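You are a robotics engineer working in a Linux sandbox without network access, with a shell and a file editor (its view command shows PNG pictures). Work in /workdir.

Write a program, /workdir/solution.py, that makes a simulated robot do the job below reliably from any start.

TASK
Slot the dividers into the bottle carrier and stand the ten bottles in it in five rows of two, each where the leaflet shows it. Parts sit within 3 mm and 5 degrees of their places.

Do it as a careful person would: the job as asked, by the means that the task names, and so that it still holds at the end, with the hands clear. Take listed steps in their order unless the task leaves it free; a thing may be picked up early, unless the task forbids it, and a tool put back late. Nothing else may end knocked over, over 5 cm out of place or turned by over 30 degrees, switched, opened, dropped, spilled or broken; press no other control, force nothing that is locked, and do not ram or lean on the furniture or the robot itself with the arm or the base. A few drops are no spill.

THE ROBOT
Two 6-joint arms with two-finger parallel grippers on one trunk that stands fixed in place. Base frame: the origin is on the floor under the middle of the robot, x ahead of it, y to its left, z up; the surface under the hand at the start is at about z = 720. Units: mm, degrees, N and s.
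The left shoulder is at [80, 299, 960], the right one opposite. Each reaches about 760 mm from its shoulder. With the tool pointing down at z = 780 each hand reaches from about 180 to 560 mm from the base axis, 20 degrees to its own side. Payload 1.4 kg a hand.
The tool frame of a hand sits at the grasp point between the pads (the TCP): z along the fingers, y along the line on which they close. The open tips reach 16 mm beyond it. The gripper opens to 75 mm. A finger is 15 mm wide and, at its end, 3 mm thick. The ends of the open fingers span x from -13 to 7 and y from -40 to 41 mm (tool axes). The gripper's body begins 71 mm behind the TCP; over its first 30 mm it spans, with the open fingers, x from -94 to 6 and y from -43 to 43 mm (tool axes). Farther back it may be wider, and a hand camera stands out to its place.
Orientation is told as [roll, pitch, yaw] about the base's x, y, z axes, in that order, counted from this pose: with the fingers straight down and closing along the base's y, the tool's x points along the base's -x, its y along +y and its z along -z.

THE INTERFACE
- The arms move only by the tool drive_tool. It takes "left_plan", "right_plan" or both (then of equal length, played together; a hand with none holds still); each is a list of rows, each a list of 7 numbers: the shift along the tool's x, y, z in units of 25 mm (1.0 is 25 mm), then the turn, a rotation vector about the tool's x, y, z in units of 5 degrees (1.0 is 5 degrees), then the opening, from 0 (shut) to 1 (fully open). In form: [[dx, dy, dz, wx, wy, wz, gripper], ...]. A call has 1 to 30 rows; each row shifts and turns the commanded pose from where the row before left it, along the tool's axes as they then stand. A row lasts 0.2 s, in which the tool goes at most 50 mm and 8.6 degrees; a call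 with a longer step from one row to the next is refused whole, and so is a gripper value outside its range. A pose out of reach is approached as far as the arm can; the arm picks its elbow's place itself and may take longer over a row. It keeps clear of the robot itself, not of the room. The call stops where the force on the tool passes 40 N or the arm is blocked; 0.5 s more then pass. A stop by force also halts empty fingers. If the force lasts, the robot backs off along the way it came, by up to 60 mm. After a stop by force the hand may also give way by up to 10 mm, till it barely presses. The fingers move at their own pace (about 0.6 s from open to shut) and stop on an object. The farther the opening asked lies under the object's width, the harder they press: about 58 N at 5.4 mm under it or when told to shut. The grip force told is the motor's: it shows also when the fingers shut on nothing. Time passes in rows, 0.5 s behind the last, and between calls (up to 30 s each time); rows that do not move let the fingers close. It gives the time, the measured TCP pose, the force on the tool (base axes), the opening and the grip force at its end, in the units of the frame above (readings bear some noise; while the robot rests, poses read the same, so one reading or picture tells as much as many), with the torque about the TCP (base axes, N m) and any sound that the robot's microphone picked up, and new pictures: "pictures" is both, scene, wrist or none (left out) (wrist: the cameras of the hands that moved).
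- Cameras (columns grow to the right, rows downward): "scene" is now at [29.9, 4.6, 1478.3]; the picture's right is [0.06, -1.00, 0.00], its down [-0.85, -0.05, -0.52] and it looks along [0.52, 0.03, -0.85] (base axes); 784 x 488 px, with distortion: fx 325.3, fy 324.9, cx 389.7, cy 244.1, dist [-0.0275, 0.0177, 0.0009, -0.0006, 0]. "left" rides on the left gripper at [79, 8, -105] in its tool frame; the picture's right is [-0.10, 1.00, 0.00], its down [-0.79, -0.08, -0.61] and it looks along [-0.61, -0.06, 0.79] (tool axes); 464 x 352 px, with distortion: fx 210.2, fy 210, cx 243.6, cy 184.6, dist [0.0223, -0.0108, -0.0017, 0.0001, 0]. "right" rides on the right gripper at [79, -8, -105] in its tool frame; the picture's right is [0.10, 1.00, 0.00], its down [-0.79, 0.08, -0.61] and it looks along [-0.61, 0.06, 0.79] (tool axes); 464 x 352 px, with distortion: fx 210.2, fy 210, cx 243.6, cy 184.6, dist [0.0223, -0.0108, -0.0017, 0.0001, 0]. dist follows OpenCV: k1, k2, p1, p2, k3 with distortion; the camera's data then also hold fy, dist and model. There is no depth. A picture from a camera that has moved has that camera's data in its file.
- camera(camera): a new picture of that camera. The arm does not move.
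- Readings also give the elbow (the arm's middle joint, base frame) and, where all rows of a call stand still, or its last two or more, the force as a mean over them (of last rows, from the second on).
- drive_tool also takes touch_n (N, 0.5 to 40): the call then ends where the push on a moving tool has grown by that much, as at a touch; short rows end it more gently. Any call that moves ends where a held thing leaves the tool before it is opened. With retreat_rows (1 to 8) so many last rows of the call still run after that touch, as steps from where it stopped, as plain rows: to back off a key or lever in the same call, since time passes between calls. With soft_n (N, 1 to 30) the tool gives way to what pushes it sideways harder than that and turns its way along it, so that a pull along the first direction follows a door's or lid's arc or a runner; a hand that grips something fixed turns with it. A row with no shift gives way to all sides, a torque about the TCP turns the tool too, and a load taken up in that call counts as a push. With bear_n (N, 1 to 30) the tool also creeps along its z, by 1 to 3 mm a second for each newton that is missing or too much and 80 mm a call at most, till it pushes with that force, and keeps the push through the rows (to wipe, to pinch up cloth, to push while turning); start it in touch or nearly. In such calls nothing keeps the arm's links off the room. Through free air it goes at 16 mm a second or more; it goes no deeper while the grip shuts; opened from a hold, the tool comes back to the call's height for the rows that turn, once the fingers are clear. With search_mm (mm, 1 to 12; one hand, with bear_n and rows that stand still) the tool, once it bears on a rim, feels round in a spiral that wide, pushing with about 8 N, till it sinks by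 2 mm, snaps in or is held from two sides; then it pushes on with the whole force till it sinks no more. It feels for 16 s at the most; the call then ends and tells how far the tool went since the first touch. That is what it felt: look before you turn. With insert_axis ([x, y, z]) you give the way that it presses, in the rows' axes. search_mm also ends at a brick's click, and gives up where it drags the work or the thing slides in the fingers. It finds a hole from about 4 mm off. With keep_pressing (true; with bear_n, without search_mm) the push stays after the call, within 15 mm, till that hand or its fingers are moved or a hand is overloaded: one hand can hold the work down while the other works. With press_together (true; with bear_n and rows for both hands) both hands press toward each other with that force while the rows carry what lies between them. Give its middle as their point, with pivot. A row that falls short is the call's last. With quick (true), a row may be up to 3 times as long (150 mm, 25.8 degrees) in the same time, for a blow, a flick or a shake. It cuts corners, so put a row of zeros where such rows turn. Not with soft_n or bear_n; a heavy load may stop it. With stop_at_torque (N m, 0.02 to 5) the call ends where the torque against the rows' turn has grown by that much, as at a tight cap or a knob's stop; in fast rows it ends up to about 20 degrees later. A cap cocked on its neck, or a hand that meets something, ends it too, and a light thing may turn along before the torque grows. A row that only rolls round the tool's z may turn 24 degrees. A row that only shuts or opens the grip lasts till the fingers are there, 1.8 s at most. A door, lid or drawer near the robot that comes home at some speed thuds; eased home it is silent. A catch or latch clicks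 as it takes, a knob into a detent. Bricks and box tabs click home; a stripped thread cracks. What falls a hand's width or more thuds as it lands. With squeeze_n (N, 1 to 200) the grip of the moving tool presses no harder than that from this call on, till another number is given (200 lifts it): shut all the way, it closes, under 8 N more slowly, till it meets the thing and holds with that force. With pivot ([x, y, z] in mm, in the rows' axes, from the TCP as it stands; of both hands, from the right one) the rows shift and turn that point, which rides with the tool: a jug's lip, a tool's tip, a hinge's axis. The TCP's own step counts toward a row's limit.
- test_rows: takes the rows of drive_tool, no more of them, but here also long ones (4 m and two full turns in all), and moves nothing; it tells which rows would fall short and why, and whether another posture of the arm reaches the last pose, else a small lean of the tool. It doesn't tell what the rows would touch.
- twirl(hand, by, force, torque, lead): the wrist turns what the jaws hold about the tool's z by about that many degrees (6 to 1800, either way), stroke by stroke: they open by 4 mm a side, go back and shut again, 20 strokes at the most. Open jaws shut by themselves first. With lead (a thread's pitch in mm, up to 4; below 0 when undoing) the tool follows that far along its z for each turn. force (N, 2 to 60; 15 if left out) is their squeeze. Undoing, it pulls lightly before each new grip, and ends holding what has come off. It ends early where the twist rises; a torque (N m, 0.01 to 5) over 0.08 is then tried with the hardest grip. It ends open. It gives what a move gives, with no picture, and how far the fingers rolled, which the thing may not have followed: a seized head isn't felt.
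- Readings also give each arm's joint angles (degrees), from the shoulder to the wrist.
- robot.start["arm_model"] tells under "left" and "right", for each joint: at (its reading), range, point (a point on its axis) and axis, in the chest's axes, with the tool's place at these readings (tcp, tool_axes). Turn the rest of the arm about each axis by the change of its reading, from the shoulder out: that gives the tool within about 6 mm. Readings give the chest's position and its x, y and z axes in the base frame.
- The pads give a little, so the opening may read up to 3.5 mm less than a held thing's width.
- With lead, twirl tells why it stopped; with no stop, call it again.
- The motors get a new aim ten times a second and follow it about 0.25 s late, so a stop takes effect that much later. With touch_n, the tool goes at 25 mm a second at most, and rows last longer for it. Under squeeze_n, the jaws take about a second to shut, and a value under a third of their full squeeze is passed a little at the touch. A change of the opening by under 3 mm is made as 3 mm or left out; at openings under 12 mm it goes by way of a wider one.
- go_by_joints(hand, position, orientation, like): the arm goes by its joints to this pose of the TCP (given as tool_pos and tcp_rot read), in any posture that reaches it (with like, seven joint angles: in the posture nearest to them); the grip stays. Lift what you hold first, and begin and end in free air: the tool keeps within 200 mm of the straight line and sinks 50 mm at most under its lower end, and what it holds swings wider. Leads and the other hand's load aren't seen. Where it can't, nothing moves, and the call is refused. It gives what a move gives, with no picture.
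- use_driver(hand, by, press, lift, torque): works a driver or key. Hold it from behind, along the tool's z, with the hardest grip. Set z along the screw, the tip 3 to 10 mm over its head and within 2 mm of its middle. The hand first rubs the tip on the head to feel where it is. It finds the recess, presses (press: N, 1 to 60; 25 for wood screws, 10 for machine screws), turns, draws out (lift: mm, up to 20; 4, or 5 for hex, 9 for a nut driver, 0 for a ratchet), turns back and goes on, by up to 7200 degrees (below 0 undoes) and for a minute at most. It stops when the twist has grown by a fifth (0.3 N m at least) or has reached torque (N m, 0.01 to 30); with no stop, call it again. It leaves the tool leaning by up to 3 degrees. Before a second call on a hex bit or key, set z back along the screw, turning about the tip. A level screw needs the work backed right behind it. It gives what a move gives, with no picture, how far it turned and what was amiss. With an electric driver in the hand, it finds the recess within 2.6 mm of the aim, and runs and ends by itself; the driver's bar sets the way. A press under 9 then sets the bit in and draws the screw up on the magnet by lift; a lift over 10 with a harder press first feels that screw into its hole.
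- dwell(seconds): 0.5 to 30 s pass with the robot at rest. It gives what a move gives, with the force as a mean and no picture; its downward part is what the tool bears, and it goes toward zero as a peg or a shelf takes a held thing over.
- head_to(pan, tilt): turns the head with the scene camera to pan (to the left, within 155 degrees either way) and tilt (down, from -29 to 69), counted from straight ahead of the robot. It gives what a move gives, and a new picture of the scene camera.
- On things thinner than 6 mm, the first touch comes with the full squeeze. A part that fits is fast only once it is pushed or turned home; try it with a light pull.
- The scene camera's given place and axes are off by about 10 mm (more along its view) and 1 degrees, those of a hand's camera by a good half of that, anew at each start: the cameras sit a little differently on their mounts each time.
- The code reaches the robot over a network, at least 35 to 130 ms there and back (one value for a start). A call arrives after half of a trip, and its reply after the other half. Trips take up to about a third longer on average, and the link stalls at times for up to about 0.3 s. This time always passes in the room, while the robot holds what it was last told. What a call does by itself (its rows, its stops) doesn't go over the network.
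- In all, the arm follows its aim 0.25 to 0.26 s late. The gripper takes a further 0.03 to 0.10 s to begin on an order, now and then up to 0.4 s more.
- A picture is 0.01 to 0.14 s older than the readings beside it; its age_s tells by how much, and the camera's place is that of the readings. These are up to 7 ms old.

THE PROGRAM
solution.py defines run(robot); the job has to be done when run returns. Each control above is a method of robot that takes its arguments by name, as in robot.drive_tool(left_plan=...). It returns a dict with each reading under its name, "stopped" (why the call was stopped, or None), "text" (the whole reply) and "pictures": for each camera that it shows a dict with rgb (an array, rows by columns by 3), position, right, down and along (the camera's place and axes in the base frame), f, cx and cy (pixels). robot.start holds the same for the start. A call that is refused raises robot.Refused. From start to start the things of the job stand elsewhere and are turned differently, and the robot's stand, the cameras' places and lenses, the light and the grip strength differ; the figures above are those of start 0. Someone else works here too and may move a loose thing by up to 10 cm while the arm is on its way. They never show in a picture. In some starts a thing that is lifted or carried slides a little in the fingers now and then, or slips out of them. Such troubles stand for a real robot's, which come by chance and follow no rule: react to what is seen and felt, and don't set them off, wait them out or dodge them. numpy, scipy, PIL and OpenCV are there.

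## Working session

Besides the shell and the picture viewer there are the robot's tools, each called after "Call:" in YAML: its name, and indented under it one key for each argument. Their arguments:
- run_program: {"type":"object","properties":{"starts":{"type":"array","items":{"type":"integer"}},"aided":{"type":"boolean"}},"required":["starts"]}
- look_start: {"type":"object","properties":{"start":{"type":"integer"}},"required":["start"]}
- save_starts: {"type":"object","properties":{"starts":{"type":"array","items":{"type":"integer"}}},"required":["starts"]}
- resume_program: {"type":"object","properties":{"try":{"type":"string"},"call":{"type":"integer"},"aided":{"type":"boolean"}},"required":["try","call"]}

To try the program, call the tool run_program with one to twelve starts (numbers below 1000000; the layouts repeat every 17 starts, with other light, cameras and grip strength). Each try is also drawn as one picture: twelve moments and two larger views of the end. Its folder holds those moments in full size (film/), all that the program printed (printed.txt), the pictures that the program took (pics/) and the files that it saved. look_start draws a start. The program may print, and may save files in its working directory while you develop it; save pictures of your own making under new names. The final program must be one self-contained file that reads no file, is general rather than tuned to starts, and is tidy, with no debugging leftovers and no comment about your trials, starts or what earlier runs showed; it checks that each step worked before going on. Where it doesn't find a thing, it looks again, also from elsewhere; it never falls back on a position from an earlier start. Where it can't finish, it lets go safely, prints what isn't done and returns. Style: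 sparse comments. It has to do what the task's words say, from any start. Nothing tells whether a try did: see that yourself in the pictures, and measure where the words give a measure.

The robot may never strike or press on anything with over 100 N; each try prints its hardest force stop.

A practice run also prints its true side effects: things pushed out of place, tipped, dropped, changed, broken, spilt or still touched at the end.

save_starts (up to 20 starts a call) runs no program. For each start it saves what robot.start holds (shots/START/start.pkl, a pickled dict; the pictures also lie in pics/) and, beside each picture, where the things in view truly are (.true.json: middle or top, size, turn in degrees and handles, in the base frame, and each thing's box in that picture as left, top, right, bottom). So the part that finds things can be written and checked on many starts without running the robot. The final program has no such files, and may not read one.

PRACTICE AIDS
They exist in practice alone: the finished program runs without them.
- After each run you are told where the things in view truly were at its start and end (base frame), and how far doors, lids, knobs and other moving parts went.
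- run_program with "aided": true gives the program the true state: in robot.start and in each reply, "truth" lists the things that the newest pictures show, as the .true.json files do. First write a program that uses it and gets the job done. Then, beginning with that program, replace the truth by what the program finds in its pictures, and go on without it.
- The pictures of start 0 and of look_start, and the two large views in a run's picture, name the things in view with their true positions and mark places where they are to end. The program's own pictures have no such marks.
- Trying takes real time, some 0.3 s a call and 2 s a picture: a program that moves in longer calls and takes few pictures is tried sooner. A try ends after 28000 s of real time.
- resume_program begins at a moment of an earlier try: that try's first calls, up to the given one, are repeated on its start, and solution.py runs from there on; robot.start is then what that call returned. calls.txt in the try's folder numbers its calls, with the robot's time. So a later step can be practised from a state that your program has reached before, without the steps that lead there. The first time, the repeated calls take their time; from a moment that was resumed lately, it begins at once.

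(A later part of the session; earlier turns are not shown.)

Call:
run_program:
  starts: [18,19,21,22,23,24,25,26,27,29]
  aided: true

```text
start 18: the program ran to its end; ended at 1056 s after 1052 calls; force stops 0; side effects: none; picture: runs/012_start18/film.png
truly, at the start (base frame, mm): bottle carrier middle [559.0, -4.0, 771.0], turned -92.0 degrees; divider middle [565.0, 381.0, 760.0], turned -91.0 degrees; divider middle [564.0, 331.0, 760.0], turned -91.0 degrees; divider middle [562.0, 281.0, 760.0], turned -91.0 degrees; divider middle [561.0, 231.0, 760.0], turned -91.0 degrees; small black sports bottle middle [394.0, -378.0, 801.0], turned -1.0 degrees; small pink bottle middle [440.0, 309.0, 792.0], turned 36.0 degrees; small green bottle middle [568.0, -250.0, 798.0], turned 73.0 degrees; small blue bottle middle [395.0, -288.0, 793.0], turned 110.0 degrees; coral pocket flask middle [438.0, 223.0, 800.0], turned 147.0 degrees; small lilac bottle middle [565.0, -422.0, 798.0], turned -176.0 degrees; purple pocket flask middle [482.0, -248.0, 800.0], turned -139.0 degrees; small white bottle middle [442.0, 395.0, 799.0], turned -102.0 degrees; small yellow bottle middle [479.0, -420.0, 785.0], turned -65.0 degrees; small grey bottle middle [536.0, -335.0, 787.0], turned -28.0 degrees; small bottle tray middle [481.0, -334.0, 726.0], turned -91.0 degrees
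truly, at the end (base frame, mm): bottle carrier middle [559.0, -4.0, 771.0], turned -92.0 degrees; divider middle [555.0, -96.0, 766.0], turned -92.0 degrees; divider middle [558.0, -34.0, 766.0], turned -92.0 degrees; divider middle [561.0, 26.0, 766.0], turned -93.0 degrees; divider middle [564.0, 88.0, 766.0], turned -92.0 degrees; small black sports bottle middle [597.0, 116.0, 808.0], turned -22.0 degrees; small pink bottle middle [533.0, 119.0, 798.0], turned 65.0 degrees; small green bottle middle [593.0, 57.0, 804.0], turned 131.0 degrees; small blue bottle middle [529.0, 58.0, 799.0], turned 158.0 degrees; coral pocket flask middle [591.0, -6.0, 806.0], turned -134.0 degrees; small lilac bottle middle [526.0, -4.0, 804.0], turned -128.0 degrees; purple pocket flask middle [589.0, -66.0, 806.0], turned -80.0 degrees; small white bottle middle [525.0, -63.0, 805.0], turned -143.0 degrees; small yellow bottle middle [369.0, -118.0, 781.0], turned -25.0 degrees; small grey bottle middle [522.0, -126.0, 793.0], turned 52.0 degrees; small bottle tray middle [481.0, -334.0, 726.0], turned -91.0 degrees

start 19: the program crashed; ended at 13 s after 10 calls; force stops 0; side effects: none; picture: runs/012_start19/film.png
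truly, at the start (base frame, mm): bottle carrier middle [549.0, -10.0, 771.0], turned -99.0 degrees; divider middle [547.0, 412.0, 760.0], turned -86.0 degrees; divider middle [551.0, 362.0, 760.0], turned -86.0 degrees; divider middle [555.0, 312.0, 760.0], turned -86.0 degrees; divider middle [559.0, 262.0, 760.0], turned -86.0 degrees; small black sports bottle middle [398.0, -381.0, 801.0], turned 0.0 degrees; small pink bottle middle [430.0, 328.0, 792.0], turned 41.0 degrees; small green bottle middle [571.0, -251.0, 798.0], turned 74.0 degrees; small blue bottle middle [399.0, -291.0, 793.0], turned 111.0 degrees; coral pocket flask middle [437.0, 242.0, 800.0], turned 152.0 degrees; small lilac bottle middle [570.0, -423.0, 798.0], turned -175.0 degrees; purple pocket flask middle [485.0, -251.0, 800.0], turned -138.0 degrees; small white bottle middle [424.0, 414.0, 799.0], turned -97.0 degrees; small yellow bottle middle [484.0, -423.0, 785.0], turned -64.0 degrees; small grey bottle middle [540.0, -337.0, 787.0], turned -27.0 degrees; small bottle tray middle [485.0, -337.0, 726.0], turned -90.0 degrees
truly, at the end (base frame, mm): bottle carrier middle [549.0, -10.0, 771.0], turned -99.0 degrees; divider middle [547.0, 412.0, 760.0], turned -86.0 degrees; divider middle [551.0, 362.0, 760.0], turned -86.0 degrees; divider middle [555.0, 312.0, 760.0], turned -86.0 degrees; divider middle [559.0, 262.0, 760.0], turned -86.0 degrees; small black sports bottle middle [398.0, -381.0, 801.0], turned 0.0 degrees; small pink bottle middle [430.0, 328.0, 792.0], turned 41.0 degrees; small green bottle middle [571.0, -251.0, 798.0], turned 74.0 degrees; small blue bottle middle [399.0, -291.0, 793.0], turned 111.0 degrees; coral pocket flask middle [437.0,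 242.0, 800.0], turned 152.0 degrees; small lilac bottle middle [570.0, -423.0, 798.0], turned -175.0 degrees; purple pocket flask middle [485.0, -251.0, 800.0], turned -138.0 degrees; small white bottle middle [424.0, 414.0, 799.0], turned -97.0 degrees; small yellow bottle middle [484.0, -423.0, 785.0], turned -64.0 degrees; small grey bottle middle [540.0, -337.0, 787.0], turned -27.0 degrees; small bottle tray middle [485.0, -337.0, 726.0], turned -90.0 degrees
Traceback (most recent call last):
  File "solution.py", line 1683, in run
    try: _run(Spy(robot))
         ~~~~^^^^^^^^^^^^
  File "solution.py", line 1631, in run
    Job(robot).work()
    ~~~~~~~~~~~~~~~^^
  File "solution.py", line 1613, in work
    self.survey()
    ~~~~~~~~~~~^^
  File "solution.py", line 1130, in survey
    self.lookout(arm, index)
    ~~~~~~~~~~~~^^^^^^^^^^^^
  File "solution.py", line 1101, in lookout
    self.travel(arm, tool((x, y * arm.side, z), yaw * arm.side, tilt), OPEN)
    ~~~~~~~~~~~^^^^^^^^^^^^^^^^^^^^^^^^^^^^^^^^^^^^^^^^^^^^^^^^^^^^^^^^^^^^^
  File "solution.py", line 936, in travel
    raise Trouble("out of reach")
<run_path>.Trouble: out of reach

start 21: the program ran to its end; ended at 1098 s after 1141 calls; force stops 1, the hardest at 40 N; side effects: none; picture: runs/012_start21/film.png
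truly, at the start (base frame, mm): bottle carrier middle [530.0, 9.0, 771.0], turned -97.0 degrees; divider middle [542.0, 402.0, 760.0], turned -92.0 degrees; divider middle [541.0, 352.0, 760.0], turned -92.0 degrees; divider middle [539.0, 302.0, 760.0], turned -92.0 degrees; divider middle [538.0, 252.0, 760.0], turned -92.0 degrees; small black sports bottle middle [396.0, -347.0, 801.0], turned 1.0 degrees; small pink bottle middle [417.0, 330.0, 792.0], turned 35.0 degrees; small green bottle middle [567.0, -215.0, 798.0], turned 75.0 degrees; small blue bottle middle [395.0, -257.0, 793.0], turned 112.0 degrees; coral pocket flask middle [415.0, 244.0, 800.0], turned 146.0 degrees; small lilac bottle middle [569.0, -387.0, 798.0], turned -174.0 degrees; purple pocket flask middle [481.0, -216.0, 800.0], turned -137.0 degrees; small white bottle middle [419.0, 416.0, 799.0], turned -103.0 degrees; small yellow bottle middle [483.0, -388.0, 785.0], turned -63.0 degrees; small grey bottle middle [537.0, -301.0, 787.0], turned -26.0 degrees; divider tray middle [505.0, 328.0, 732.0], turned -92.0 degrees
truly, at the end (base frame, mm): bottle carrier middle [530.0, 9.0, 771.0], turned -97.0 degrees; divider middle [519.0, -82.0, 766.0], turned -97.0 degrees; divider middle [526.0, -22.0, 766.0], turned -97.0 degrees; divider middle [534.0, 39.0, 766.0], turned -97.0 degrees; divider middle [541.0, 100.0, 766.0], turned -97.0 degrees; small black sports bottle middle [577.0, 126.0, 808.0], turned -34.0 degrees; small pink bottle middle [512.0, 134.0, 798.0], turned 84.0 degrees; small green bottle middle [569.0, 64.0, 804.0], turned 138.0 degrees; small blue bottle middle [506.0, 75.0, 799.0], turned 145.0 degrees; coral pocket flask middle [562.0, 5.0, 806.0],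 turned 96.0 degrees; small lilac bottle middle [498.0, 12.0, 804.0], turned -132.0 degrees; purple pocket flask middle [554.0, -55.0, 806.0], turned -85.0 degrees; small white bottle middle [491.0, -47.0, 805.0], turned 160.0 degrees; small yellow bottle middle [383.0, 77.0, 781.0], turned -4.0 degrees; small grey bottle middle [484.0, -109.0, 793.0], turned 54.0 degrees; divider tray middle [505.0, 328.0, 732.0], turned -92.0 degrees

start 22: the program ran to its end; ended at 910 s after 918 calls; force stops 0; side effects: none; picture: runs/012_start22/film.png
truly, at the start (base frame, mm): bottle carrier middle [575.0, -2.0, 771.0], turned -94.0 degrees; divider middle [533.0, 400.0, 760.0], turned -84.0 degrees; divider middle [538.0, 350.0, 760.0], turned -84.0 degrees; divider middle [543.0, 300.0, 760.0], turned -84.0 degrees; divider middle [548.0, 250.0, 760.0], turned -84.0 degrees; small black sports bottle middle [399.0, -360.0, 801.0], turned 0.0 degrees; small pink bottle middle [418.0, 313.0, 792.0], turned 43.0 degrees; small green bottle middle [571.0, -229.0, 798.0], turned 74.0 degrees; small blue bottle middle [399.0, -270.0, 793.0], turned 111.0 degrees; coral pocket flask middle [427.0, 227.0, 800.0], turned 154.0 degrees; small lilac bottle middle [571.0, -401.0, 798.0], turned -175.0 degrees; purple pocket flask middle [485.0, -229.0, 800.0], turned -138.0 degrees; small white bottle middle [410.0, 398.0, 799.0], turned -95.0 degrees; small yellow bottle middle [485.0, -401.0, 785.0], turned -64.0 degrees; small grey bottle middle [540.0, -315.0, 787.0], turned -27.0 degrees; small bottle tray middle [485.0, -315.0, 726.0], turned -90.0 degrees
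truly, at the end (base frame, mm): bottle carrier middle [575.0, -2.0, 771.0], turned -94.0 degrees; divider middle [569.0, -93.0, 766.0], turned -94.0 degrees; divider middle [573.0, -32.0, 766.0], turned -94.0 degrees; divider middle [578.0, 28.0, 766.0], turned -94.0 degrees; divider middle [582.0, 89.0, 766.0], turned -94.0 degrees; small black sports bottle middle [617.0, 118.0, 808.0], turned -22.0 degrees; small pink bottle middle [552.0, 122.0, 798.0], turned 102.0 degrees; small green bottle middle [611.0, 55.0, 804.0], turned 132.0 degrees; small blue bottle middle [548.0, 60.0, 799.0], turned 170.0 degrees; coral pocket flask middle [608.0, -5.0, 806.0], turned -178.0 degrees; small lilac bottle middle [544.0, 0.0, 804.0], turned -117.0 degrees; purple pocket flask middle [602.0, -64.0, 806.0], turned -80.0 degrees; small white bottle middle [539.0, -60.0, 805.0], turned -77.0 degrees; small yellow bottle middle [599.0, -126.0, 791.0], turned -3.0 degrees; small grey bottle middle [534.0, -122.0, 793.0], turned 22.0 degrees; small bottle tray middle [485.0, -315.0, 726.0], turned -90.0 degrees

start 23: the program ran to its end; ended at 850 s after 786 calls; force stops 0; side effects: none; picture: runs/012_start23/film.png
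truly, at the start (base frame, mm): bottle carrier middle [574.0, -21.0, 771.0], turned -104.0 degrees; divider middle [573.0, 401.0, 760.0], turned -100.0 degrees; divider middle [564.0, 352.0, 760.0], turned -100.0 degrees; divider middle [556.0, 302.0, 760.0], turned -100.0 degrees; divider middle [548.0, 253.0, 760.0], turned -100.0 degrees; small black sports bottle middle [391.0, -396.0, 801.0], turned -2.0 degrees; small pink bottle middle [439.0, 347.0, 792.0], turned 27.0 degrees; small green bottle middle [566.0, -269.0, 798.0], turned 72.0 degrees; small blue bottle middle [393.0, -306.0, 793.0], turned 109.0 degrees; coral pocket flask middle [425.0, 263.0, 800.0], turned 138.0 degrees; small lilac bottle middle [562.0, -441.0, 798.0], turned -177.0 degrees; purple pocket flask middle [480.0, -267.0, 800.0], turned -140.0 degrees; small white bottle middle [453.0, 432.0, 799.0], turned -111.0 degrees; small yellow bottle middle [476.0, -439.0, 785.0], turned -66.0 degrees; small grey bottle middle [533.0, -354.0, 787.0], turned -29.0 degrees; small bottle tray middle [478.0, -353.0, 726.0], turned -92.0 degrees
truly, at the end (base frame, mm): bottle carrier middle [574.0, -21.0, 771.0], turned -104.0 degrees; divider middle [553.0, -109.0, 766.0], turned -104.0 degrees; divider middle [567.0, -50.0, 766.0], turned -104.0 degrees; divider middle [582.0, 8.0, 766.0], turned -104.0 degrees; divider middle [597.0, 67.0, 766.0], turned -104.0 degrees; small black sports bottle middle [636.0, 90.0, 808.0], turned -27.0 degrees; small pink bottle middle [572.0, 105.0, 798.0], turned 52.0 degrees; small green bottle middle [619.0, 28.0, 804.0], turned 142.0 degrees; small blue bottle middle [557.0, 45.0, 799.0], turned 145.0 degrees; coral pocket flask middle [605.0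, -27.0, 806.0], turned 125.0 degrees; small lilac bottle middle [544.0, -14.0, 804.0], turned -125.0 degrees; purple pocket flask middle [589.0, -88.0, 806.0], turned -87.0 degrees; small white bottle middle [529.0, -73.0, 805.0], turned -132.0 degrees; small yellow bottle middle [575.0, -147.0, 791.0], turned 16.0 degrees; small grey bottle middle [512.0, -132.0, 793.0], turned 12.0 degrees; divider tray middle [526.0, 333.0, 732.0], turned -100.0 degrees

start 24: the program ran to its end; ended at 864 s after 696 calls; force stops 0; side effects: none; picture: runs/012_start24/film.png
truly, at the start (base frame, mm): bottle carrier middle [562.0, 6.0, 771.0], turned -90.0 degrees; divider middle [552.0, 391.0, 760.0], turned -87.0 degrees; divider middle [554.0, 341.0, 760.0], turned -87.0 degrees; divider middle [557.0, 291.0, 760.0], turned -87.0 degrees; divider middle [559.0, 241.0, 760.0], turned -87.0 degrees; small black sports bottle middle [398.0, -346.0, 801.0], turned -1.0 degrees; small pink bottle middle [433.0, 310.0, 792.0], turned 40.0 degrees; small green bottle middle [572.0, -217.0, 798.0], turned 73.0 degrees; small blue bottle middle [399.0, -256.0, 793.0], turned 110.0 degrees; coral pocket flask middle [437.0, 224.0, 800.0], turned 151.0 degrees; small lilac bottle middle [569.0, -389.0, 798.0], turned -176.0 degrees; purple pocket flask middle [486.0, -216.0, 800.0], turned -139.0 degrees; small white bottle middle [429.0, 396.0, 799.0], turned -98.0 degrees; small yellow bottle middle [483.0, -388.0, 785.0], turned -65.0 degrees; small grey bottle middle [540.0, -303.0, 787.0], turned -28.0 degrees; divider tray middle [521.0, 314.0, 732.0], turned -87.0 degrees
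truly, at the end (base frame, mm): bottle carrier middle [562.0, 6.0, 771.0], turned -90.0 degrees; divider middle [553.0, 391.0, 760.0], turned -87.0 degrees; divider middle [556.0, 344.0, 760.0], turned -87.0 degrees; divider middle [558.0, 289.0, 760.0], turned -87.0 degrees; divider middle [562.0, 97.0, 766.0], turned -90.0 degrees; small black sports bottle middle [594.0, 129.0, 808.0], turned -31.0 degrees; small pink bottle middle [503.0, 314.0, 770.0], turned 81.0 degrees; small green bottle middle [594.0, 67.0, 804.0], turned 133.0 degrees; small blue bottle middle [529.0, 66.0, 799.0], turned 120.0 degrees; coral pocket flask middle [595.0, 5.0, 806.0], turned -148.0 degrees; small lilac bottle middle [531.0, 6.0, 804.0], turned -127.0 degrees; purple pocket flask middle [595.0, -55.0, 806.0], turned -79.0 degrees; small white bottle middle [531.0, -55.0, 805.0], turned -68.0 degrees; small yellow bottle middle [594.0, -116.0, 791.0], turned -6.0 degrees; small grey bottle middle [530.0, -117.0, 793.0], turned 22.0 degrees; small bottle tray middle [485.0, -302.0, 726.0], turned -91.0 degrees

start 25: the program ran to its end; ended at 1455 s after 1486 calls; force stops 0; side effects: none; picture: runs/012_start25/film.png
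truly, at the start (base frame, mm): bottle carrier middle [569.0, 17.0, 771.0], turned -80.0 degrees; divider middle [538.0, 443.0, 760.0], turned -79.0 degrees; divider middle [548.0, 394.0, 760.0], turned -79.0 degrees; divider middle [558.0, 345.0, 760.0], turned -79.0 degrees; divider middle [568.0, 296.0, 760.0], turned -79.0 degrees; small black sports bottle middle [395.0, -400.0, 801.0], turned 3.0 degrees; small pink bottle middle [433.0, 345.0, 792.0], turned 48.0 degrees; small green bottle middle [560.0, -260.0, 798.0], turned 77.0 degrees; small blue bottle middle [390.0, -310.0, 793.0], turned 114.0 degrees; coral pocket flask middle [450.0, 261.0, 800.0], turned 159.0 degrees; small lilac bottle middle [569.0, -432.0, 798.0], turned -172.0 degrees; purple pocket flask middle [474.0, -265.0, 800.0], turned -135.0 degrees; small white bottle middle [416.0, 429.0, 799.0], turned -90.0 degrees; small yellow bottle middle [483.0, -437.0, 785.0], turned -61.0 degrees; small grey bottle middle [534.0, -348.0, 787.0], turned -24.0 degrees; small bottle tray middle [479.0, -351.0, 726.0], turned -87.0 degrees
truly, at the end (base frame, mm): bottle carrier middle [569.0, 17.0, 771.0], turned -80.0 degrees; divider middle [539.0, 443.0, 760.0], turned -79.0 degrees; divider middle [584.0, -73.0, 766.0], turned -80.0 degrees; divider middle [574.0, -13.0, 766.0], turned -80.0 degrees; divider middle [564.0, 47.0, 766.0], turned -80.0 degrees; small black sports bottle middle [580.0, 144.0, 808.0], turned 1.0 degrees; small pink bottle middle [517.0, 130.0, 798.0], turned 1.0 degrees; small green bottle middle [590.0, 84.0, 804.0], turned 100.0 degrees; small blue bottle middle [526.0, 70.0, 799.0], turned 156.0 degrees; coral pocket flask middle [601.0, 22.0, 806.0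], turned -160.0 degrees; small lilac bottle middle [538.0, 11.0, 804.0], turned -101.0 degrees; purple pocket flask middle [610.0, -38.0, 806.0], turned -67.0 degrees; small white bottle middle [547.0, -48.0, 805.0], turned -157.0 degrees; small yellow bottle middle [620.0, -98.0, 791.0], turned 30.0 degrees; small grey bottle middle [557.0, -110.0, 793.0], turned 42.0 degrees; carrier leaflet middle [828.0, -28.0, 853.0], turned -102.0 degrees

start 26: the program ran to its end; ended at 1126 s after 963 calls; force stops 0; side effects: none; picture: runs/012_start26/film.png
truly, at the start (base frame, mm): bottle carrier middle [534.0, 15.0, 771.0], turned -87.0 degrees; divider middle [544.0, 408.0, 760.0], turned -96.0 degrees; divider middle [539.0, 359.0, 760.0], turned -96.0 degrees; divider middle [534.0, 309.0, 760.0], turned -96.0 degrees; divider middle [529.0, 259.0, 760.0], turned -96.0 degrees; small black sports bottle middle [399.0, -360.0, 801.0], turned 0.0 degrees; small pink bottle middle [414.0, 347.0, 792.0], turned 31.0 degrees; small green bottle middle [571.0, -229.0, 798.0], turned 74.0 degrees; small blue bottle middle [399.0, -270.0, 793.0], turned 111.0 degrees; coral pocket flask middle [405.0, 261.0, 800.0], turned 142.0 degrees; small lilac bottle middle [571.0, -401.0, 798.0], turned -175.0 degrees; purple pocket flask middle [485.0, -229.0, 800.0], turned -138.0 degrees; small white bottle middle [423.0, 432.0, 799.0], turned -107.0 degrees; small yellow bottle middle [485.0, -401.0, 785.0], turned -64.0 degrees; small grey bottle middle [540.0, -315.0, 787.0], turned -27.0 degrees; small bottle tray middle [485.0, -315.0, 726.0], turned -90.0 degrees
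truly, at the end (base frame, mm): bottle carrier middle [534.0, 15.0, 771.0], turned -87.0 degrees; divider middle [539.0, -76.0, 766.0], turned -87.0 degrees; divider middle [537.0, -16.0, 766.0], turned -87.0 degrees; divider middle [533.0, 45.0, 766.0], turned -87.0 degrees; divider middle [530.0, 106.0, 766.0], turned -87.0 degrees; small black sports bottle middle [560.0, 138.0, 808.0], turned -2.0 degrees; small pink bottle middle [496.0, 135.0, 798.0], turned 44.0 degrees; small green bottle middle [563.0, 76.0, 804.0], turned 146.0 degrees; small blue bottle middle [498.0, 74.0, 799.0], turned 159.0 degrees; coral pocket flask middle [565.0, 16.0, 806.0], turned 162.0 degrees; small lilac bottle middle [503.0, 12.0, 804.0], turned -131.0 degrees; purple pocket flask middle [570.0, -44.0, 806.0], turned -71.0 degrees; small white bottle middle [506.0, -47.0, 805.0], turned -154.0 degrees; small yellow bottle middle [573.0, -105.0, 791.0], turned 17.0 degrees; small grey bottle middle [509.0, -109.0, 793.0], turned 28.0 degrees; divider tray middle [502.0, 338.0, 732.0], turned -96.0 degrees

start 27: the program ran to its end; ended at 1046 s after 926 calls; force stops 0; side effects: none; picture: runs/012_start27/film.png
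truly, at the start (base frame, mm): bottle carrier middle [575.0, 13.0, 771.0], turned -94.0 degrees; divider middle [540.0, 421.0, 760.0], turned -85.0 degrees; divider middle [545.0, 371.0, 760.0], turned -85.0 degrees; divider middle [550.0, 322.0, 760.0], turned -85.0 degrees; divider middle [554.0, 272.0, 760.0], turned -85.0 degrees; small black sports bottle middle [391.0, -349.0, 801.0], turned -4.0 degrees; small pink bottle middle [425.0, 335.0, 792.0], turned 42.0 degrees; small green bottle middle [572.0, -231.0, 798.0], turned 70.0 degrees; small blue bottle middle [397.0, -259.0, 793.0], turned 107.0 degrees; coral pocket flask middle [433.0, 249.0, 800.0], turned 153.0 degrees; small lilac bottle middle [559.0, -402.0, 798.0], turned -179.0 degrees; purple pocket flask middle [486.0, -225.0, 800.0], turned -142.0 degrees; small white bottle middle [417.0, 421.0, 799.0], turned -96.0 degrees; small yellow bottle middle [474.0, -396.0, 785.0], turned -68.0 degrees; small grey bottle middle [535.0, -314.0, 787.0], turned -31.0 degrees; small bottle tray middle [480.0, -310.0, 726.0], turned -94.0 degrees
truly, at the end (base frame, mm): bottle carrier middle [575.0, 13.0, 771.0], turned -94.0 degrees; divider middle [569.0, -78.0, 766.0], turned -94.0 degrees; divider middle [573.0, -18.0, 766.0], turned -94.0 degrees; divider middle [577.0, 43.0, 766.0], turned -94.0 degrees; divider middle [581.0, 104.0, 766.0], turned -94.0 degrees; small black sports bottle middle [614.0, 132.0, 808.0], turned -28.0 degrees; small pink bottle middle [551.0, 136.0, 798.0], turned 89.0 degrees; small green bottle middle [610.0, 71.0, 804.0], turned 136.0 degrees; small blue bottle middle [547.0, 76.0, 799.0], turned 173.0 degrees; coral pocket flask middle [608.0, 10.0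, 806.0], turned 120.0 degrees; small lilac bottle middle [542.0, 15.0, 804.0], turned -133.0 degrees; purple pocket flask middle [603.0, -50.0, 806.0], turned -86.0 degrees; small white bottle middle [539.0, -46.0, 805.0], turned -109.0 degrees; small yellow bottle middle [599.0, -111.0, 791.0], turned 10.0 degrees; small grey bottle middle [534.0, -107.0, 793.0], turned 20.0 degrees; small bottle tray middle [480.0, -310.0, 726.0], turned -94.0 degrees

start 29: the program ran to its end; ended at 1006 s after 1013 calls; force stops 0; side effects: none; picture: runs/012_start29/film.png
truly, at the start (base frame, mm): bottle carrier middle [555.0, -12.0, 771.0], turned -92.0 degrees; divider middle [510.0, 379.0, 760.0], turned -89.0 degrees; divider middle [511.0, 329.0, 760.0], turned -89.0 degrees; divider middle [512.0, 279.0, 760.0], turned -89.0 degrees; divider middle [513.0, 229.0, 760.0], turned -89.0 degrees; small black sports bottle middle [396.0, -374.0, 801.0], turned -2.0 degrees; small pink bottle middle [388.0, 302.0, 792.0], turned 38.0 degrees; small green bottle middle [572.0, -248.0, 798.0], turned 72.0 degrees; small blue bottle middle [399.0, -284.0, 793.0], turned 109.0 degrees; coral pocket flask middle [390.0, 216.0, 800.0], turned 149.0 degrees; small lilac bottle middle [567.0, -420.0, 798.0], turned -177.0 degrees; purple pocket flask middle [486.0, -245.0, 800.0], turned -140.0 degrees; small white bottle middle [387.0, 388.0, 799.0], turned -100.0 degrees; small yellow bottle middle [481.0, -417.0, 785.0], turned -66.0 degrees; small grey bottle middle [539.0, -333.0, 787.0], turned -29.0 degrees; divider tray middle [476.0, 304.0, 732.0], turned -89.0 degrees
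truly, at the end (base frame, mm): bottle carrier middle [555.0, -12.0, 771.0], turned -92.0 degrees; divider middle [552.0, -104.0, 766.0], turned -92.0 degrees; divider middle [554.0, -43.0, 766.0], turned -92.0 degrees; divider middle [555.0, 19.0, 766.0], turned -92.0 degrees; divider middle [557.0, 79.0, 766.0], turned -92.0 degrees; small black sports bottle middle [592.0, 110.0, 808.0], turned -14.0 degrees; small pink bottle middle [526.0, 110.0, 798.0], turned 92.0 degrees; small green bottle middle [589.0, 48.0, 804.0], turned 123.0 degrees; small blue bottle middle [524.0, 48.0, 799.0], turned 159.0 degrees; coral pocket flask middle [585.0, -13.0, 806.0], turned 146.0 degrees; small lilac bottle middle [522.0, -12.0, 804.0], turned -129.0 degrees; purple pocket flask middle [585.0, -73.0, 806.0], turned -79.0 degrees; small white bottle middle [521.0, -71.0, 805.0], turned -150.0 degrees; small yellow bottle middle [415.0, -109.0, 781.0], turned -26.0 degrees; small grey bottle middle [520.0, -133.0, 793.0], turned 51.0 degrees; divider tray middle [476.0, 304.0, 732.0], turned -89.0 degrees
```

```bash
cd /workdir; ls runs/012_start18; cat > dev/sm.sh <<'EOF'
for d in /workdir/runs/$1*; do echo "== $(basename $d) picks $(grep -c PICK $d/out.txt) sunkfail $(grep -c 'sunk False' $d/out.txt)/$(grep -c sunk $d/out.txt)"; grep -E "TROUBLE|REFUS|STEP .* [2-9] [0-9inf.]+$" $d/out.txt | sed -E 's/; the commanded.*//; s/ bottle//; s/TROUBLE/!/; s/STEP //; s/the //g; s/^ *([0-9]+)\.[0-9]/\1/' | cut -c1-60 | head -${2:-16} | tr '\n' '|'; echo; done
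EOF
bash dev/sm.sh 012
```

```text
calls.pkl
calls.txt
film
film.png
out.txt
pics
printed.txt
solution.py
== 012_start18 picks 17 sunkfail 0/4
737 ! out of reach|746 yellow 2 inf|763 ! out of reach|773 yellow 3 inf|789 ! out of reach|800 yellow 4 inf|823 ! out of reach|834 yellow 5 inf|850 ! out of reach|861 yellow 6 inf|883 ! out of reach|895 yellow 7 inf|917 ! out of reach|945 grey 2 211.59|1033 ! out of reach|
== 012_start19 picks 0 sunkfail 0/0

== 012_start21 picks 18 sunkfail 0/4
397 ! pink is caught on something|407 pink 2 inf|688 purple 2 2.17|799 ! out of reach|810 yellow 2 inf|824 ! out of reach|835 yellow 3 inf|850 ! out of reach|862 yellow 4 inf|878 ! out of reach|888 yellow 5 inf|904 ! out of reach|913 yellow 6 inf|931 ! out of reach|942 yellow 7 inf|961 ! out of reach|
== 012_start22 picks 18 sunkfail 0/4
550 ! coral does not get over its cell|558 coral 2 inf|656 lilac 2 2.08|905 ! out of reach|
== 012_start23 picks 18 sunkfail 0/4
777 grey 2 1.93|827 ! out of reach|
== 012_start24 picks 32 sunkfail 0/1
110 ! stopped in row 8 (left hand): held thing left tool|114 divider 2 2 61.16|127 ! stopped in row 9 (left hand): arm was blocked (hand on|133 divider 2 3 61.18|139 ! stopped in row 9 (left hand): arm was blocked (hand on|143 divider 2 4 61.19|148 ! stopped in row 9 (left hand): arm was blocked (hand on|153 divider 2 5 61.21|158 ! stopped in row 9 (left hand): arm was blocked (hand on|162 divider 2 6 61.22|168 ! stopped in row 9 (left hand): arm was blocked (hand on|172 divider 2 7 61.24|178 ! stopped in row 9 (left hand): arm was blocked (hand on|182 ! divider is not where it was|190 divider 3 2 122.26|192 ! divider is not where it was|
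== 012_start25 picks 39 sunkfail 0/4
47 ! stopped in row 8 (left hand): held thing left tool|52 divider 1 2 188.65|60 ! stopped in row 9 (left hand): arm was blocked (hand on |61 divider 1 3 188.9|63 ! divider is not where it was|66 divider 1 4 189.06|68 ! divider is not where it was|71 divider 1 5 189.06|73 ! divider is not where it was|76 divider 1 6 189.16|78 ! divider is not where it was|81 divider 1 7 189.24|83 ! divider is not where it was|97 ! stopped in row 11 (left hand): arm was blocked (hand on|98 divider 2 2 249.05|104 ! stopped in row 9 (left hand): arm was blocked (hand on|
== 012_start26 picks 23 sunkfail 0/4
191 ! stopped in row 7 (left hand): held thing left tool|224 divider 3 2 60.67|432 black 2 2.21|644 blue 2 2.39|828 ! stopped in row 6 (left hand): held thing left tool|872 white 2 643.05|941 ! stopped in row 8 (right hand): held thing left tool|967 yellow 2 308.66|1087 ! out of reach|
== 012_start27 picks 19 sunkfail 1/5
714 ! out of reach|723 divider 3 2 60.79|762 divider 3 3 60.79|762 ! there is no grip for divider|787 divider 3 4 60.79|787 ! there is no grip for divider|810 divider 3 5 60.79|810 ! there is no grip for divider|832 divider 3 6 60.78|832 ! there is no grip for divider|855 divider 3 7 60.78|855 ! there is no grip for divider|878 yellow 2 381.98|969 grey 2 1.93|1023 ! out of reach|
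== 012_start29 picks 21 sunkfail 0/4
475 green 2 2.19|685 purple 2 3.2|800 ! stopped in row 5 (right hand): held thing left tool|825 yellow 2 285.47|846 ! out of reach|855 yellow 3 inf|865 ! out of reach|874 yellow 4 inf|882 ! out of reach|891 yellow 5 inf|900 ! out of reach|909 yellow 6 inf|919 ! out of reach|928 yellow 7 inf|937 ! out of reach|961 grey 2 200.96|
```

```bash
cd /workdir/runs; w(){ awk -v a=$2 -v b=$3 '$1>=a && $1<=b' 012_start$1/out.txt | grep -vE "${4:-shot|follow}" | cut -c1-175; echo; }; w 19 0 20; w 18 728 738; w 24 103 134
```

```text
  1.7   travel left room [60. 60.] via [214.64 609.86 957.79] [ 260.  470. 1000.] [ 260.  470. 1000.] lack 0.0 0.0 0.0
  4.2   travel right room [60. 60.] via [ 309.7  -368.67  954.54] [ 260. -470. 1000.] [ 260. -470. 1000.] lack 0.0 0.0 0.0
  6.4   find carrier 0.74 [551.22 -11.11 720.  ] [ 0.    0.   -8.14]
  6.4   find blue 0.85 [ 404.59 -292.91  723.1 ] [-0.  0.  0.]
  6.4   find pink 0.82 [430.01 327.18 722.92] [-0. -0.  0.]
  6.4   find grey 0.79 [ 545.04 -334.17  722.97] [-0.03  0.01  0.  ]
  6.4   find black 0.75 [ 404.41 -380.17  723.28] [ 0.02 -0.01  0.  ]
  6.4   find white 0.74 [422.98 414.   722.79] [ 0.01 -0.01  0.  ]
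  6.4   find lilac 0.78 [ 576.04 -421.7   722.93] [-0.02  0.01  0.  ]
  6.4   find coral 0.74 [438.06 243.85 722.48] [ 0.   -0.01  0.  ]
  6.4   find purple 0.72 [ 490.98 -249.49  723.16] [0.01 0.01 0.  ]
  6.4   find green 0.76 [ 577.07 -249.71  722.85] [-0.01 -0.    0.  ]
  6.4   find yellow 0.78 [ 490.92 -421.16  723.01] [-0.02  0.01  0.  ]
  6.4   look carr:69 blac:66 pink:72 gree:76 blue:82 cora:74 lila:80 purp:71 whit:74 yell:69 grey:80
  6.4 END real 25.72 cpu 6.42

729.0   travel right room [30.1 12.7] via [ 480.26 -411.   1053.35] [ 582.33 -116.96  956.18] [ 582.33 -116.96  956.18] lack 0.0 0.0 0.0
735.3   look carr:54 blac:69 pink:74 gree:68 blue:78 cora:62 lila:78 purp:79 whit:68 grey:70 yell:67
735.3   hold 0.67 slid [-0.19 -0.07 -0.09] [ 0.08 -0.07 -0.  ] w 40.6 BIAS yellow 104 0.4 -1.2 0.8
735.3 STAND yellow
735.3    steer [ 0.92  1.88  1.02 -0.1  -0.49  0.05]
736.9 REPLY drive_tool None {'right hand out of reach, approached as far as the arm can': 'row 3 (row 3: the arm would meet the other arm; short by 5.0 mm and 0.0 degrees)'}
737.7 TROUBLE out of reach

103.3   look carr:75 blac:76 pink:76 gree:80 blue:83 cora:80 purp:71 whit:77 grey:74 divi:75 divi:70 divi:65 divi:83
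103.3    steer [ 1.62 -1.27 -2.37 -0.5  -0.63 -0.61]
106.4   look carr:64 pink:72 whit:74 divi:84 divi:56 divi:64
106.4    steer [ 0.03  0.87 -0.41  0.25 -0.18  0.21]
108.0   gripped 45.9 48.9 59.2
109.9 REPLY drive_tool stopped in row 8 (left hand): the held thing left the tool; the commanded pose is now the measured one {'stopped in row 8 (left hand)': 'the held thing 
110.7 TROUBLE stopped in row 8 (left hand): the held thing left the tool; the commanded pose is now the measured one
114.4 STEP divider 2 2 61.16
114.4   travel right room [60. 60.] via [514.64 -62.26 956.05] [ 260. -470. 1000.] [ 260. -470. 1000.] lack 0.0 0.0 0.0
119.5 PICK divider [569.87 287.75 723.98] left merit 23.81 at [ 0.  0. 61.] tilt 35.0
119.5   travel left room [36.53 15.94] via [445.84 308.1  883.65] [569.9  287.8  825.01] [569.9  287.8  825.01] lack 0.0 1.54 0.0
123.1   look carr:74 blac:76 gree:83 blue:79 cora:85 lila:77 purp:73 whit:68 yell:77 grey:77 divi:78 divi:77 divi:67 divi:85
123.1    steer [-0.5  -0.41 -1.03  0.18  0.27  0.33]
126.5 REPLY drive_tool stopped in row 9 (left hand): the arm was blocked (hand on something outside); the commanded pose is now the measured one {'stops so far': 1, 'stopped i
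127.2 REPLY go_by_joints None {'stops so far': 1}
127.2 TROUBLE stopped in row 9 (left hand): the arm was blocked (hand on something outside); the commanded pose is now the measured one
128.6 REPLY drive_tool None {'stops so far': 1}
130.0 REPLY drive_tool None {'stops so far': 1}
130.0   travel right room [60. 60.] via [ 259.67 -468.37 1001.75] [ 379.99 -200.   1000.  ] [ 380. -200. 1000.] lack 0.0 0.0 0.0
133.4 REPLY drive_tool None {'stops so far': 1}
133.4 STEP divider 2 3 61.18
133.4 PICK divider [569.94 287.69 723.99] left merit 23.64 at [ 0.  0. 61.] tilt 35.0
133.4   travel left room [12.63 15.95] via [572.55 291.95 822.11] [569.97 287.69 825.02] [569.98 287.69 825.02] lack 0.0 0.0 0.0
```

View /workdir/runs/012_start24/film.png

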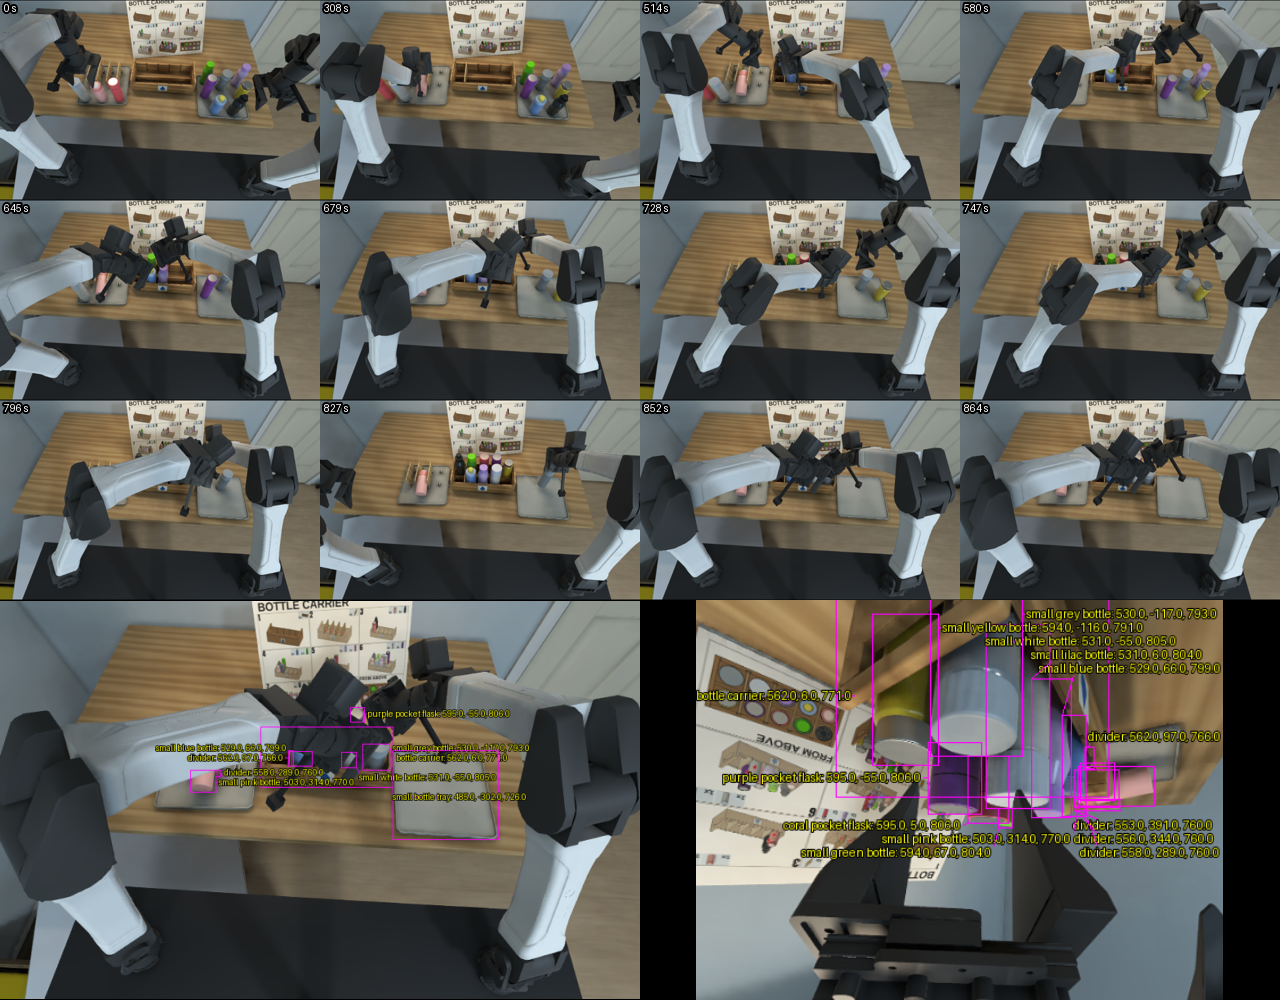

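```bash
cd /workdir/runs; w(){ awk -v a=$2 -v b=$3 '$1>=a && $1<=b' 012_start$1/out.txt | grep -vE "${4:-shot|follow}" | cut -c1-165; echo; }; w 21 383 410 "shot|travel"; grep -h "force" 012_start21/out.txt | cut -c1-200; w 22 537 551 "shot|look"; w 27 709 724 "shot|follow|locate"
```

```text
387.4    follow right 20 None short [ 0.03  0.16  0.35 -0.24 -0.12 -0.24] way [ 1  1 -1 -1 -1  1] err [-0.73 -0.14 -0.35]
392.2    follow left 19 pink short [-0.19  0.42 -0.72 -0.11  0.05  0.11] way [ 1 -1  1 -1  1  1] err [-2.84 -0.68 -7.2 ]
392.2   look carr:70 blac:68 gree:76 blue:81 cora:77 purp:75 whit:53 grey:69 divi:84 divi:86 divi:86 divi:82 pink:77
392.2   hold 0.77 slid [ 1.62  0.81 -5.75] [ 0.38 -0.84  0.  ] w 45.8 BIAS pink 93 0.9 1.4 -2.0
392.2 STAND pink
392.2    steer [ 3.09 -3.28 11.58 -0.73 -0.04  0.22]
394.1     nudge [ 0.   -1.08  0.    0.   -0.64  0.  ] got [ 0.05 -0.81 -0.1   0.   -0.87  0.05] urge [0. 0. 0. 0. 0. 0.]
394.1   look carr:72 blac:71 gree:77 blue:82 cora:79 purp:75 whit:55 grey:71 divi:86 divi:85 divi:84 divi:79 pink:71
394.1   hold 0.72 slid [-0.08 -0.09  0.14] [-0.02 -0.07  0.  ] w 45.8 BIAS pink 100 0.7 1.0 -1.0
394.1    steer [1.38 1.15 4.62 0.23 0.82 0.55]
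397.5    follow left 10 pink short [-0.    0.87  1.24  0.49 -0.24 -0.2 ] way [ 0  1  1 -1  1  1] err [ 4.23 -2.06 13.26]
397.5   look carr:68 blac:68 gree:75 blue:83 cora:76 purp:72 whit:57 grey:82 divi:85 divi:86 divi:85 divi:77 pink:69
397.5   hold 0.7 slid [-13.83  -5.17   1.48] [-2.45  6.59 -0.04] w 45.8 BIAS pink 57 -0.2 0.3 -1.8
397.5 TROUBLE the pink is caught on something
400.6    follow left 8 pink short [ 0.   -0.12  0.39  0.15  0.    0.  ] way [ 0 -1 -1  1  0  0] err [-0.71  0.51 -1.02]
401.9    follow right 2 None short [-0.  0.  0. -0.  0. -0.] way [0 0 0 0 0 0] err [0.03 0.06 0.17]
401.9   look carr:72 blac:70 gree:76 blue:78 cora:79 purp:73 whit:57 grey:74 divi:85 divi:85 divi:86 divi:81 pink:69
401.9   stock 1 ['lilac', 'yellow']
407.4    follow right 20 None short [-0.08  0.22  0.21  0.1   0.08 -0.21] way [-1 -1  1  1  1 -1] err [ 1.03 -1.06 -0.25]
407.4   look carr:74 gree:80 blue:81 lila:72 purp:71 yell:79 grey:74 divi:83 divi:83 divi:85 divi:85 pink:68
407.4   stock 0 []
407.4 STEP pink bottle 2 inf
407.4   observer right [ 394.65 -172.36 1010.01] across 1.0 seen 0.45

982.8 REPLY drive_tool stopped in row 4 (right hand): the force on the tool passed its limit at 40 N (the readings are from after the stop); the commanded pose is now the measured one {'stops so far':
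983.6 TROUBLE stopped in row 4 (right hand): the force on the tool passed its limit at 40 N (the readings are from after the stop); the commanded pose is now the measured one
540.8    follow left 32 coral short [-0.43 -0.41 -1.25 -1.07 -0.57  0.04] way [-1  1 -1  1 -1 -1] err [1.91 2.43 1.29]
540.8   hold 0.79 slid [-0.52 -0.21  0.12] [-0.02  0.03 -0.  ] w 46.0 BIAS coral 86 -1.3 0.7 -2.0
540.8 STAND coral
540.8    steer [ 1.21 -5.11 -1.28 -0.13 -0.65 -0.16]
542.7     nudge [ 0.    0.    0.   -0.66 -1.09 -0.67] got [-0.17 -0.15 -0.99 -0.64 -1.3  -0.7 ] urge [0. 0. 0. 0. 0. 0.]
542.7     locate left 1.2 34 0.84
542.7   hold 0.79 slid [-0.18 -0.07 -0.05] [-0.06  0.09 -0.  ] w 46.0 BIAS coral 95 -0.7 0.8 -0.9
542.7    steer [ -4.15   2.98 -10.4    1.     0.3    1.17]
544.7     nudge [ 0.    0.74  0.    0.46  0.   -0.34] got [-0.09  2.34 -2.04  2.04  0.03 -0.4 ] urge [0. 0. 0. 0. 0. 0.]
544.7   hold 0.79 slid [-0.8  -0.42  0.08] [-0.04  0.08 -0.  ] w 46.0 BIAS coral 79 -0.2 -0.2 0.5
544.7    steer [ 2.58 -1.65  5.2  -0.47 -1.87  1.54]
546.6     nudge [ 0.   -0.78  0.    0.    0.58  1.05] got [-0.   -0.41 -0.6  -0.21  0.28  1.09] urge [0. 0. 0. 0. 0. 0.]
546.6   hold 0.73 slid [2.17 1.23 0.12] [ 0.35 -0.56  0.  ] w 46.0 BIAS coral 87 -0.8 0.8 -3.6
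546.6    steer [-4.33  2.48 -2.65  0.67 -0.21  0.55]
548.5     nudge [0.   0.   0.   0.79 0.   0.  ] got [-0.06  0.03 -0.57  1.44 -0.21 -0.08] urge [0. 0. 0. 0. 0. 0.]
548.5   hold 0.81 slid [-2.08 -1.17 -0.24] [-0.36  0.64 -0.  ] w 46.0 BIAS coral 89 -0.3 0.2 -0.2
548.5    steer [ 2.2   0.02 -4.08  0.31 -1.59  0.67]
550.4     nudge [ 0.    0.    0.   -0.52  0.   -0.61] got [ 0.02 -0.16 -1.16 -0.57  0.16 -0.64] urge [0. 0. 0. 0. 0. 0.]
550.4     locate left 1.2 25 0.85
550.4   hold 0.8 slid [-0.44 -0.23 -0.02] [-0.11  0.12 -0.  ] w 46.0 BIAS coral 100 -0.1 0.7 -0.2
550.4    steer [ -6.31   2.63 -15.06   0.72  -0.02   1.  ]
550.4 TROUBLE the coral does not get over its cell

713.9 REPLY drive_tool None {'right hand out of reach, approached as far as the arm can': 'row 24 (row 24: the arm would meet the other arm; short by 6.0 mm and 1.0 
714.7 TROUBLE out of reach
717.7   look carr:57 blac:77 pink:77 gree:82 blue:82 cora:78 lila:76 purp:73 whit:70 grey:77 divi:65 yell:72
717.7   stock 1 ['divider', 'divider', 'divider']
717.7   travel left room [56.36 60.  ] via [ 324.32  -73.62 1015.74] [ 260.  470. 1000.] [ 260.  470. 1000.] lack 0.0 0.0 0.0
723.8   look carr:49 blac:67 pink:80 gree:72 blue:71 cora:68 lila:75 purp:75 whit:69 grey:78 divi:27 yell:69
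723.8   find divider 0 [565.96 -14.8  729.96] [ 0.71  0.   -3.45]
723.8   find divider 0.62 [631.18 340.72 722.9 ] [72.31 70.29 66.79]
723.8   stock 0 ['divider', 'divider']
723.8   look carr:48 blac:68 pink:78 gree:77 blue:70 cora:65 lila:73 purp:74 whit:70 grey:78 divi:49 divi:66 yell:67
723.8   stock 2 ['divider', 'divider']
723.8   look carr:48 blac:65 pink:80 gree:74 blue:70 cora:66 lila:74 purp:75 whit:70 grey:77 divi:53 divi:66 yell:68
723.8   stock 3 ['divider', 'divider']
723.8   look carr:47 blac:65 pink:80 gree:75 blue:70 cora:65 lila:75 purp:75 whit:70 grey:78 divi:54 divi:65 yell:69
723.8   stock 5 ['divider', 'divider']
723.8   look carr:50 blac:65 pink:79 gree:75 blue:70 cora:67 lila:75 purp:75 whit:70 grey:78 divi:58 divi:66 yell:69
723.8   stock 4 ['divider', 'divider']
723.8   look carr:49 blac:66 pink:79 gree:73 blue:70 cora:66 lila:75 purp:75 whit:69 grey:78 divi:54 divi:66 yell:70
723.8   stock 6 ['divider', 'divider']
723.8 STEP divider 3 2 60.79
723.8   travel right room [18.21 28.  ] via [ 583.27 -118.87  959.72] [ 598.53 -422.11 1049.82] [ 574.55 -487.87  879.82] lack 0.0 0.0 0.0
```

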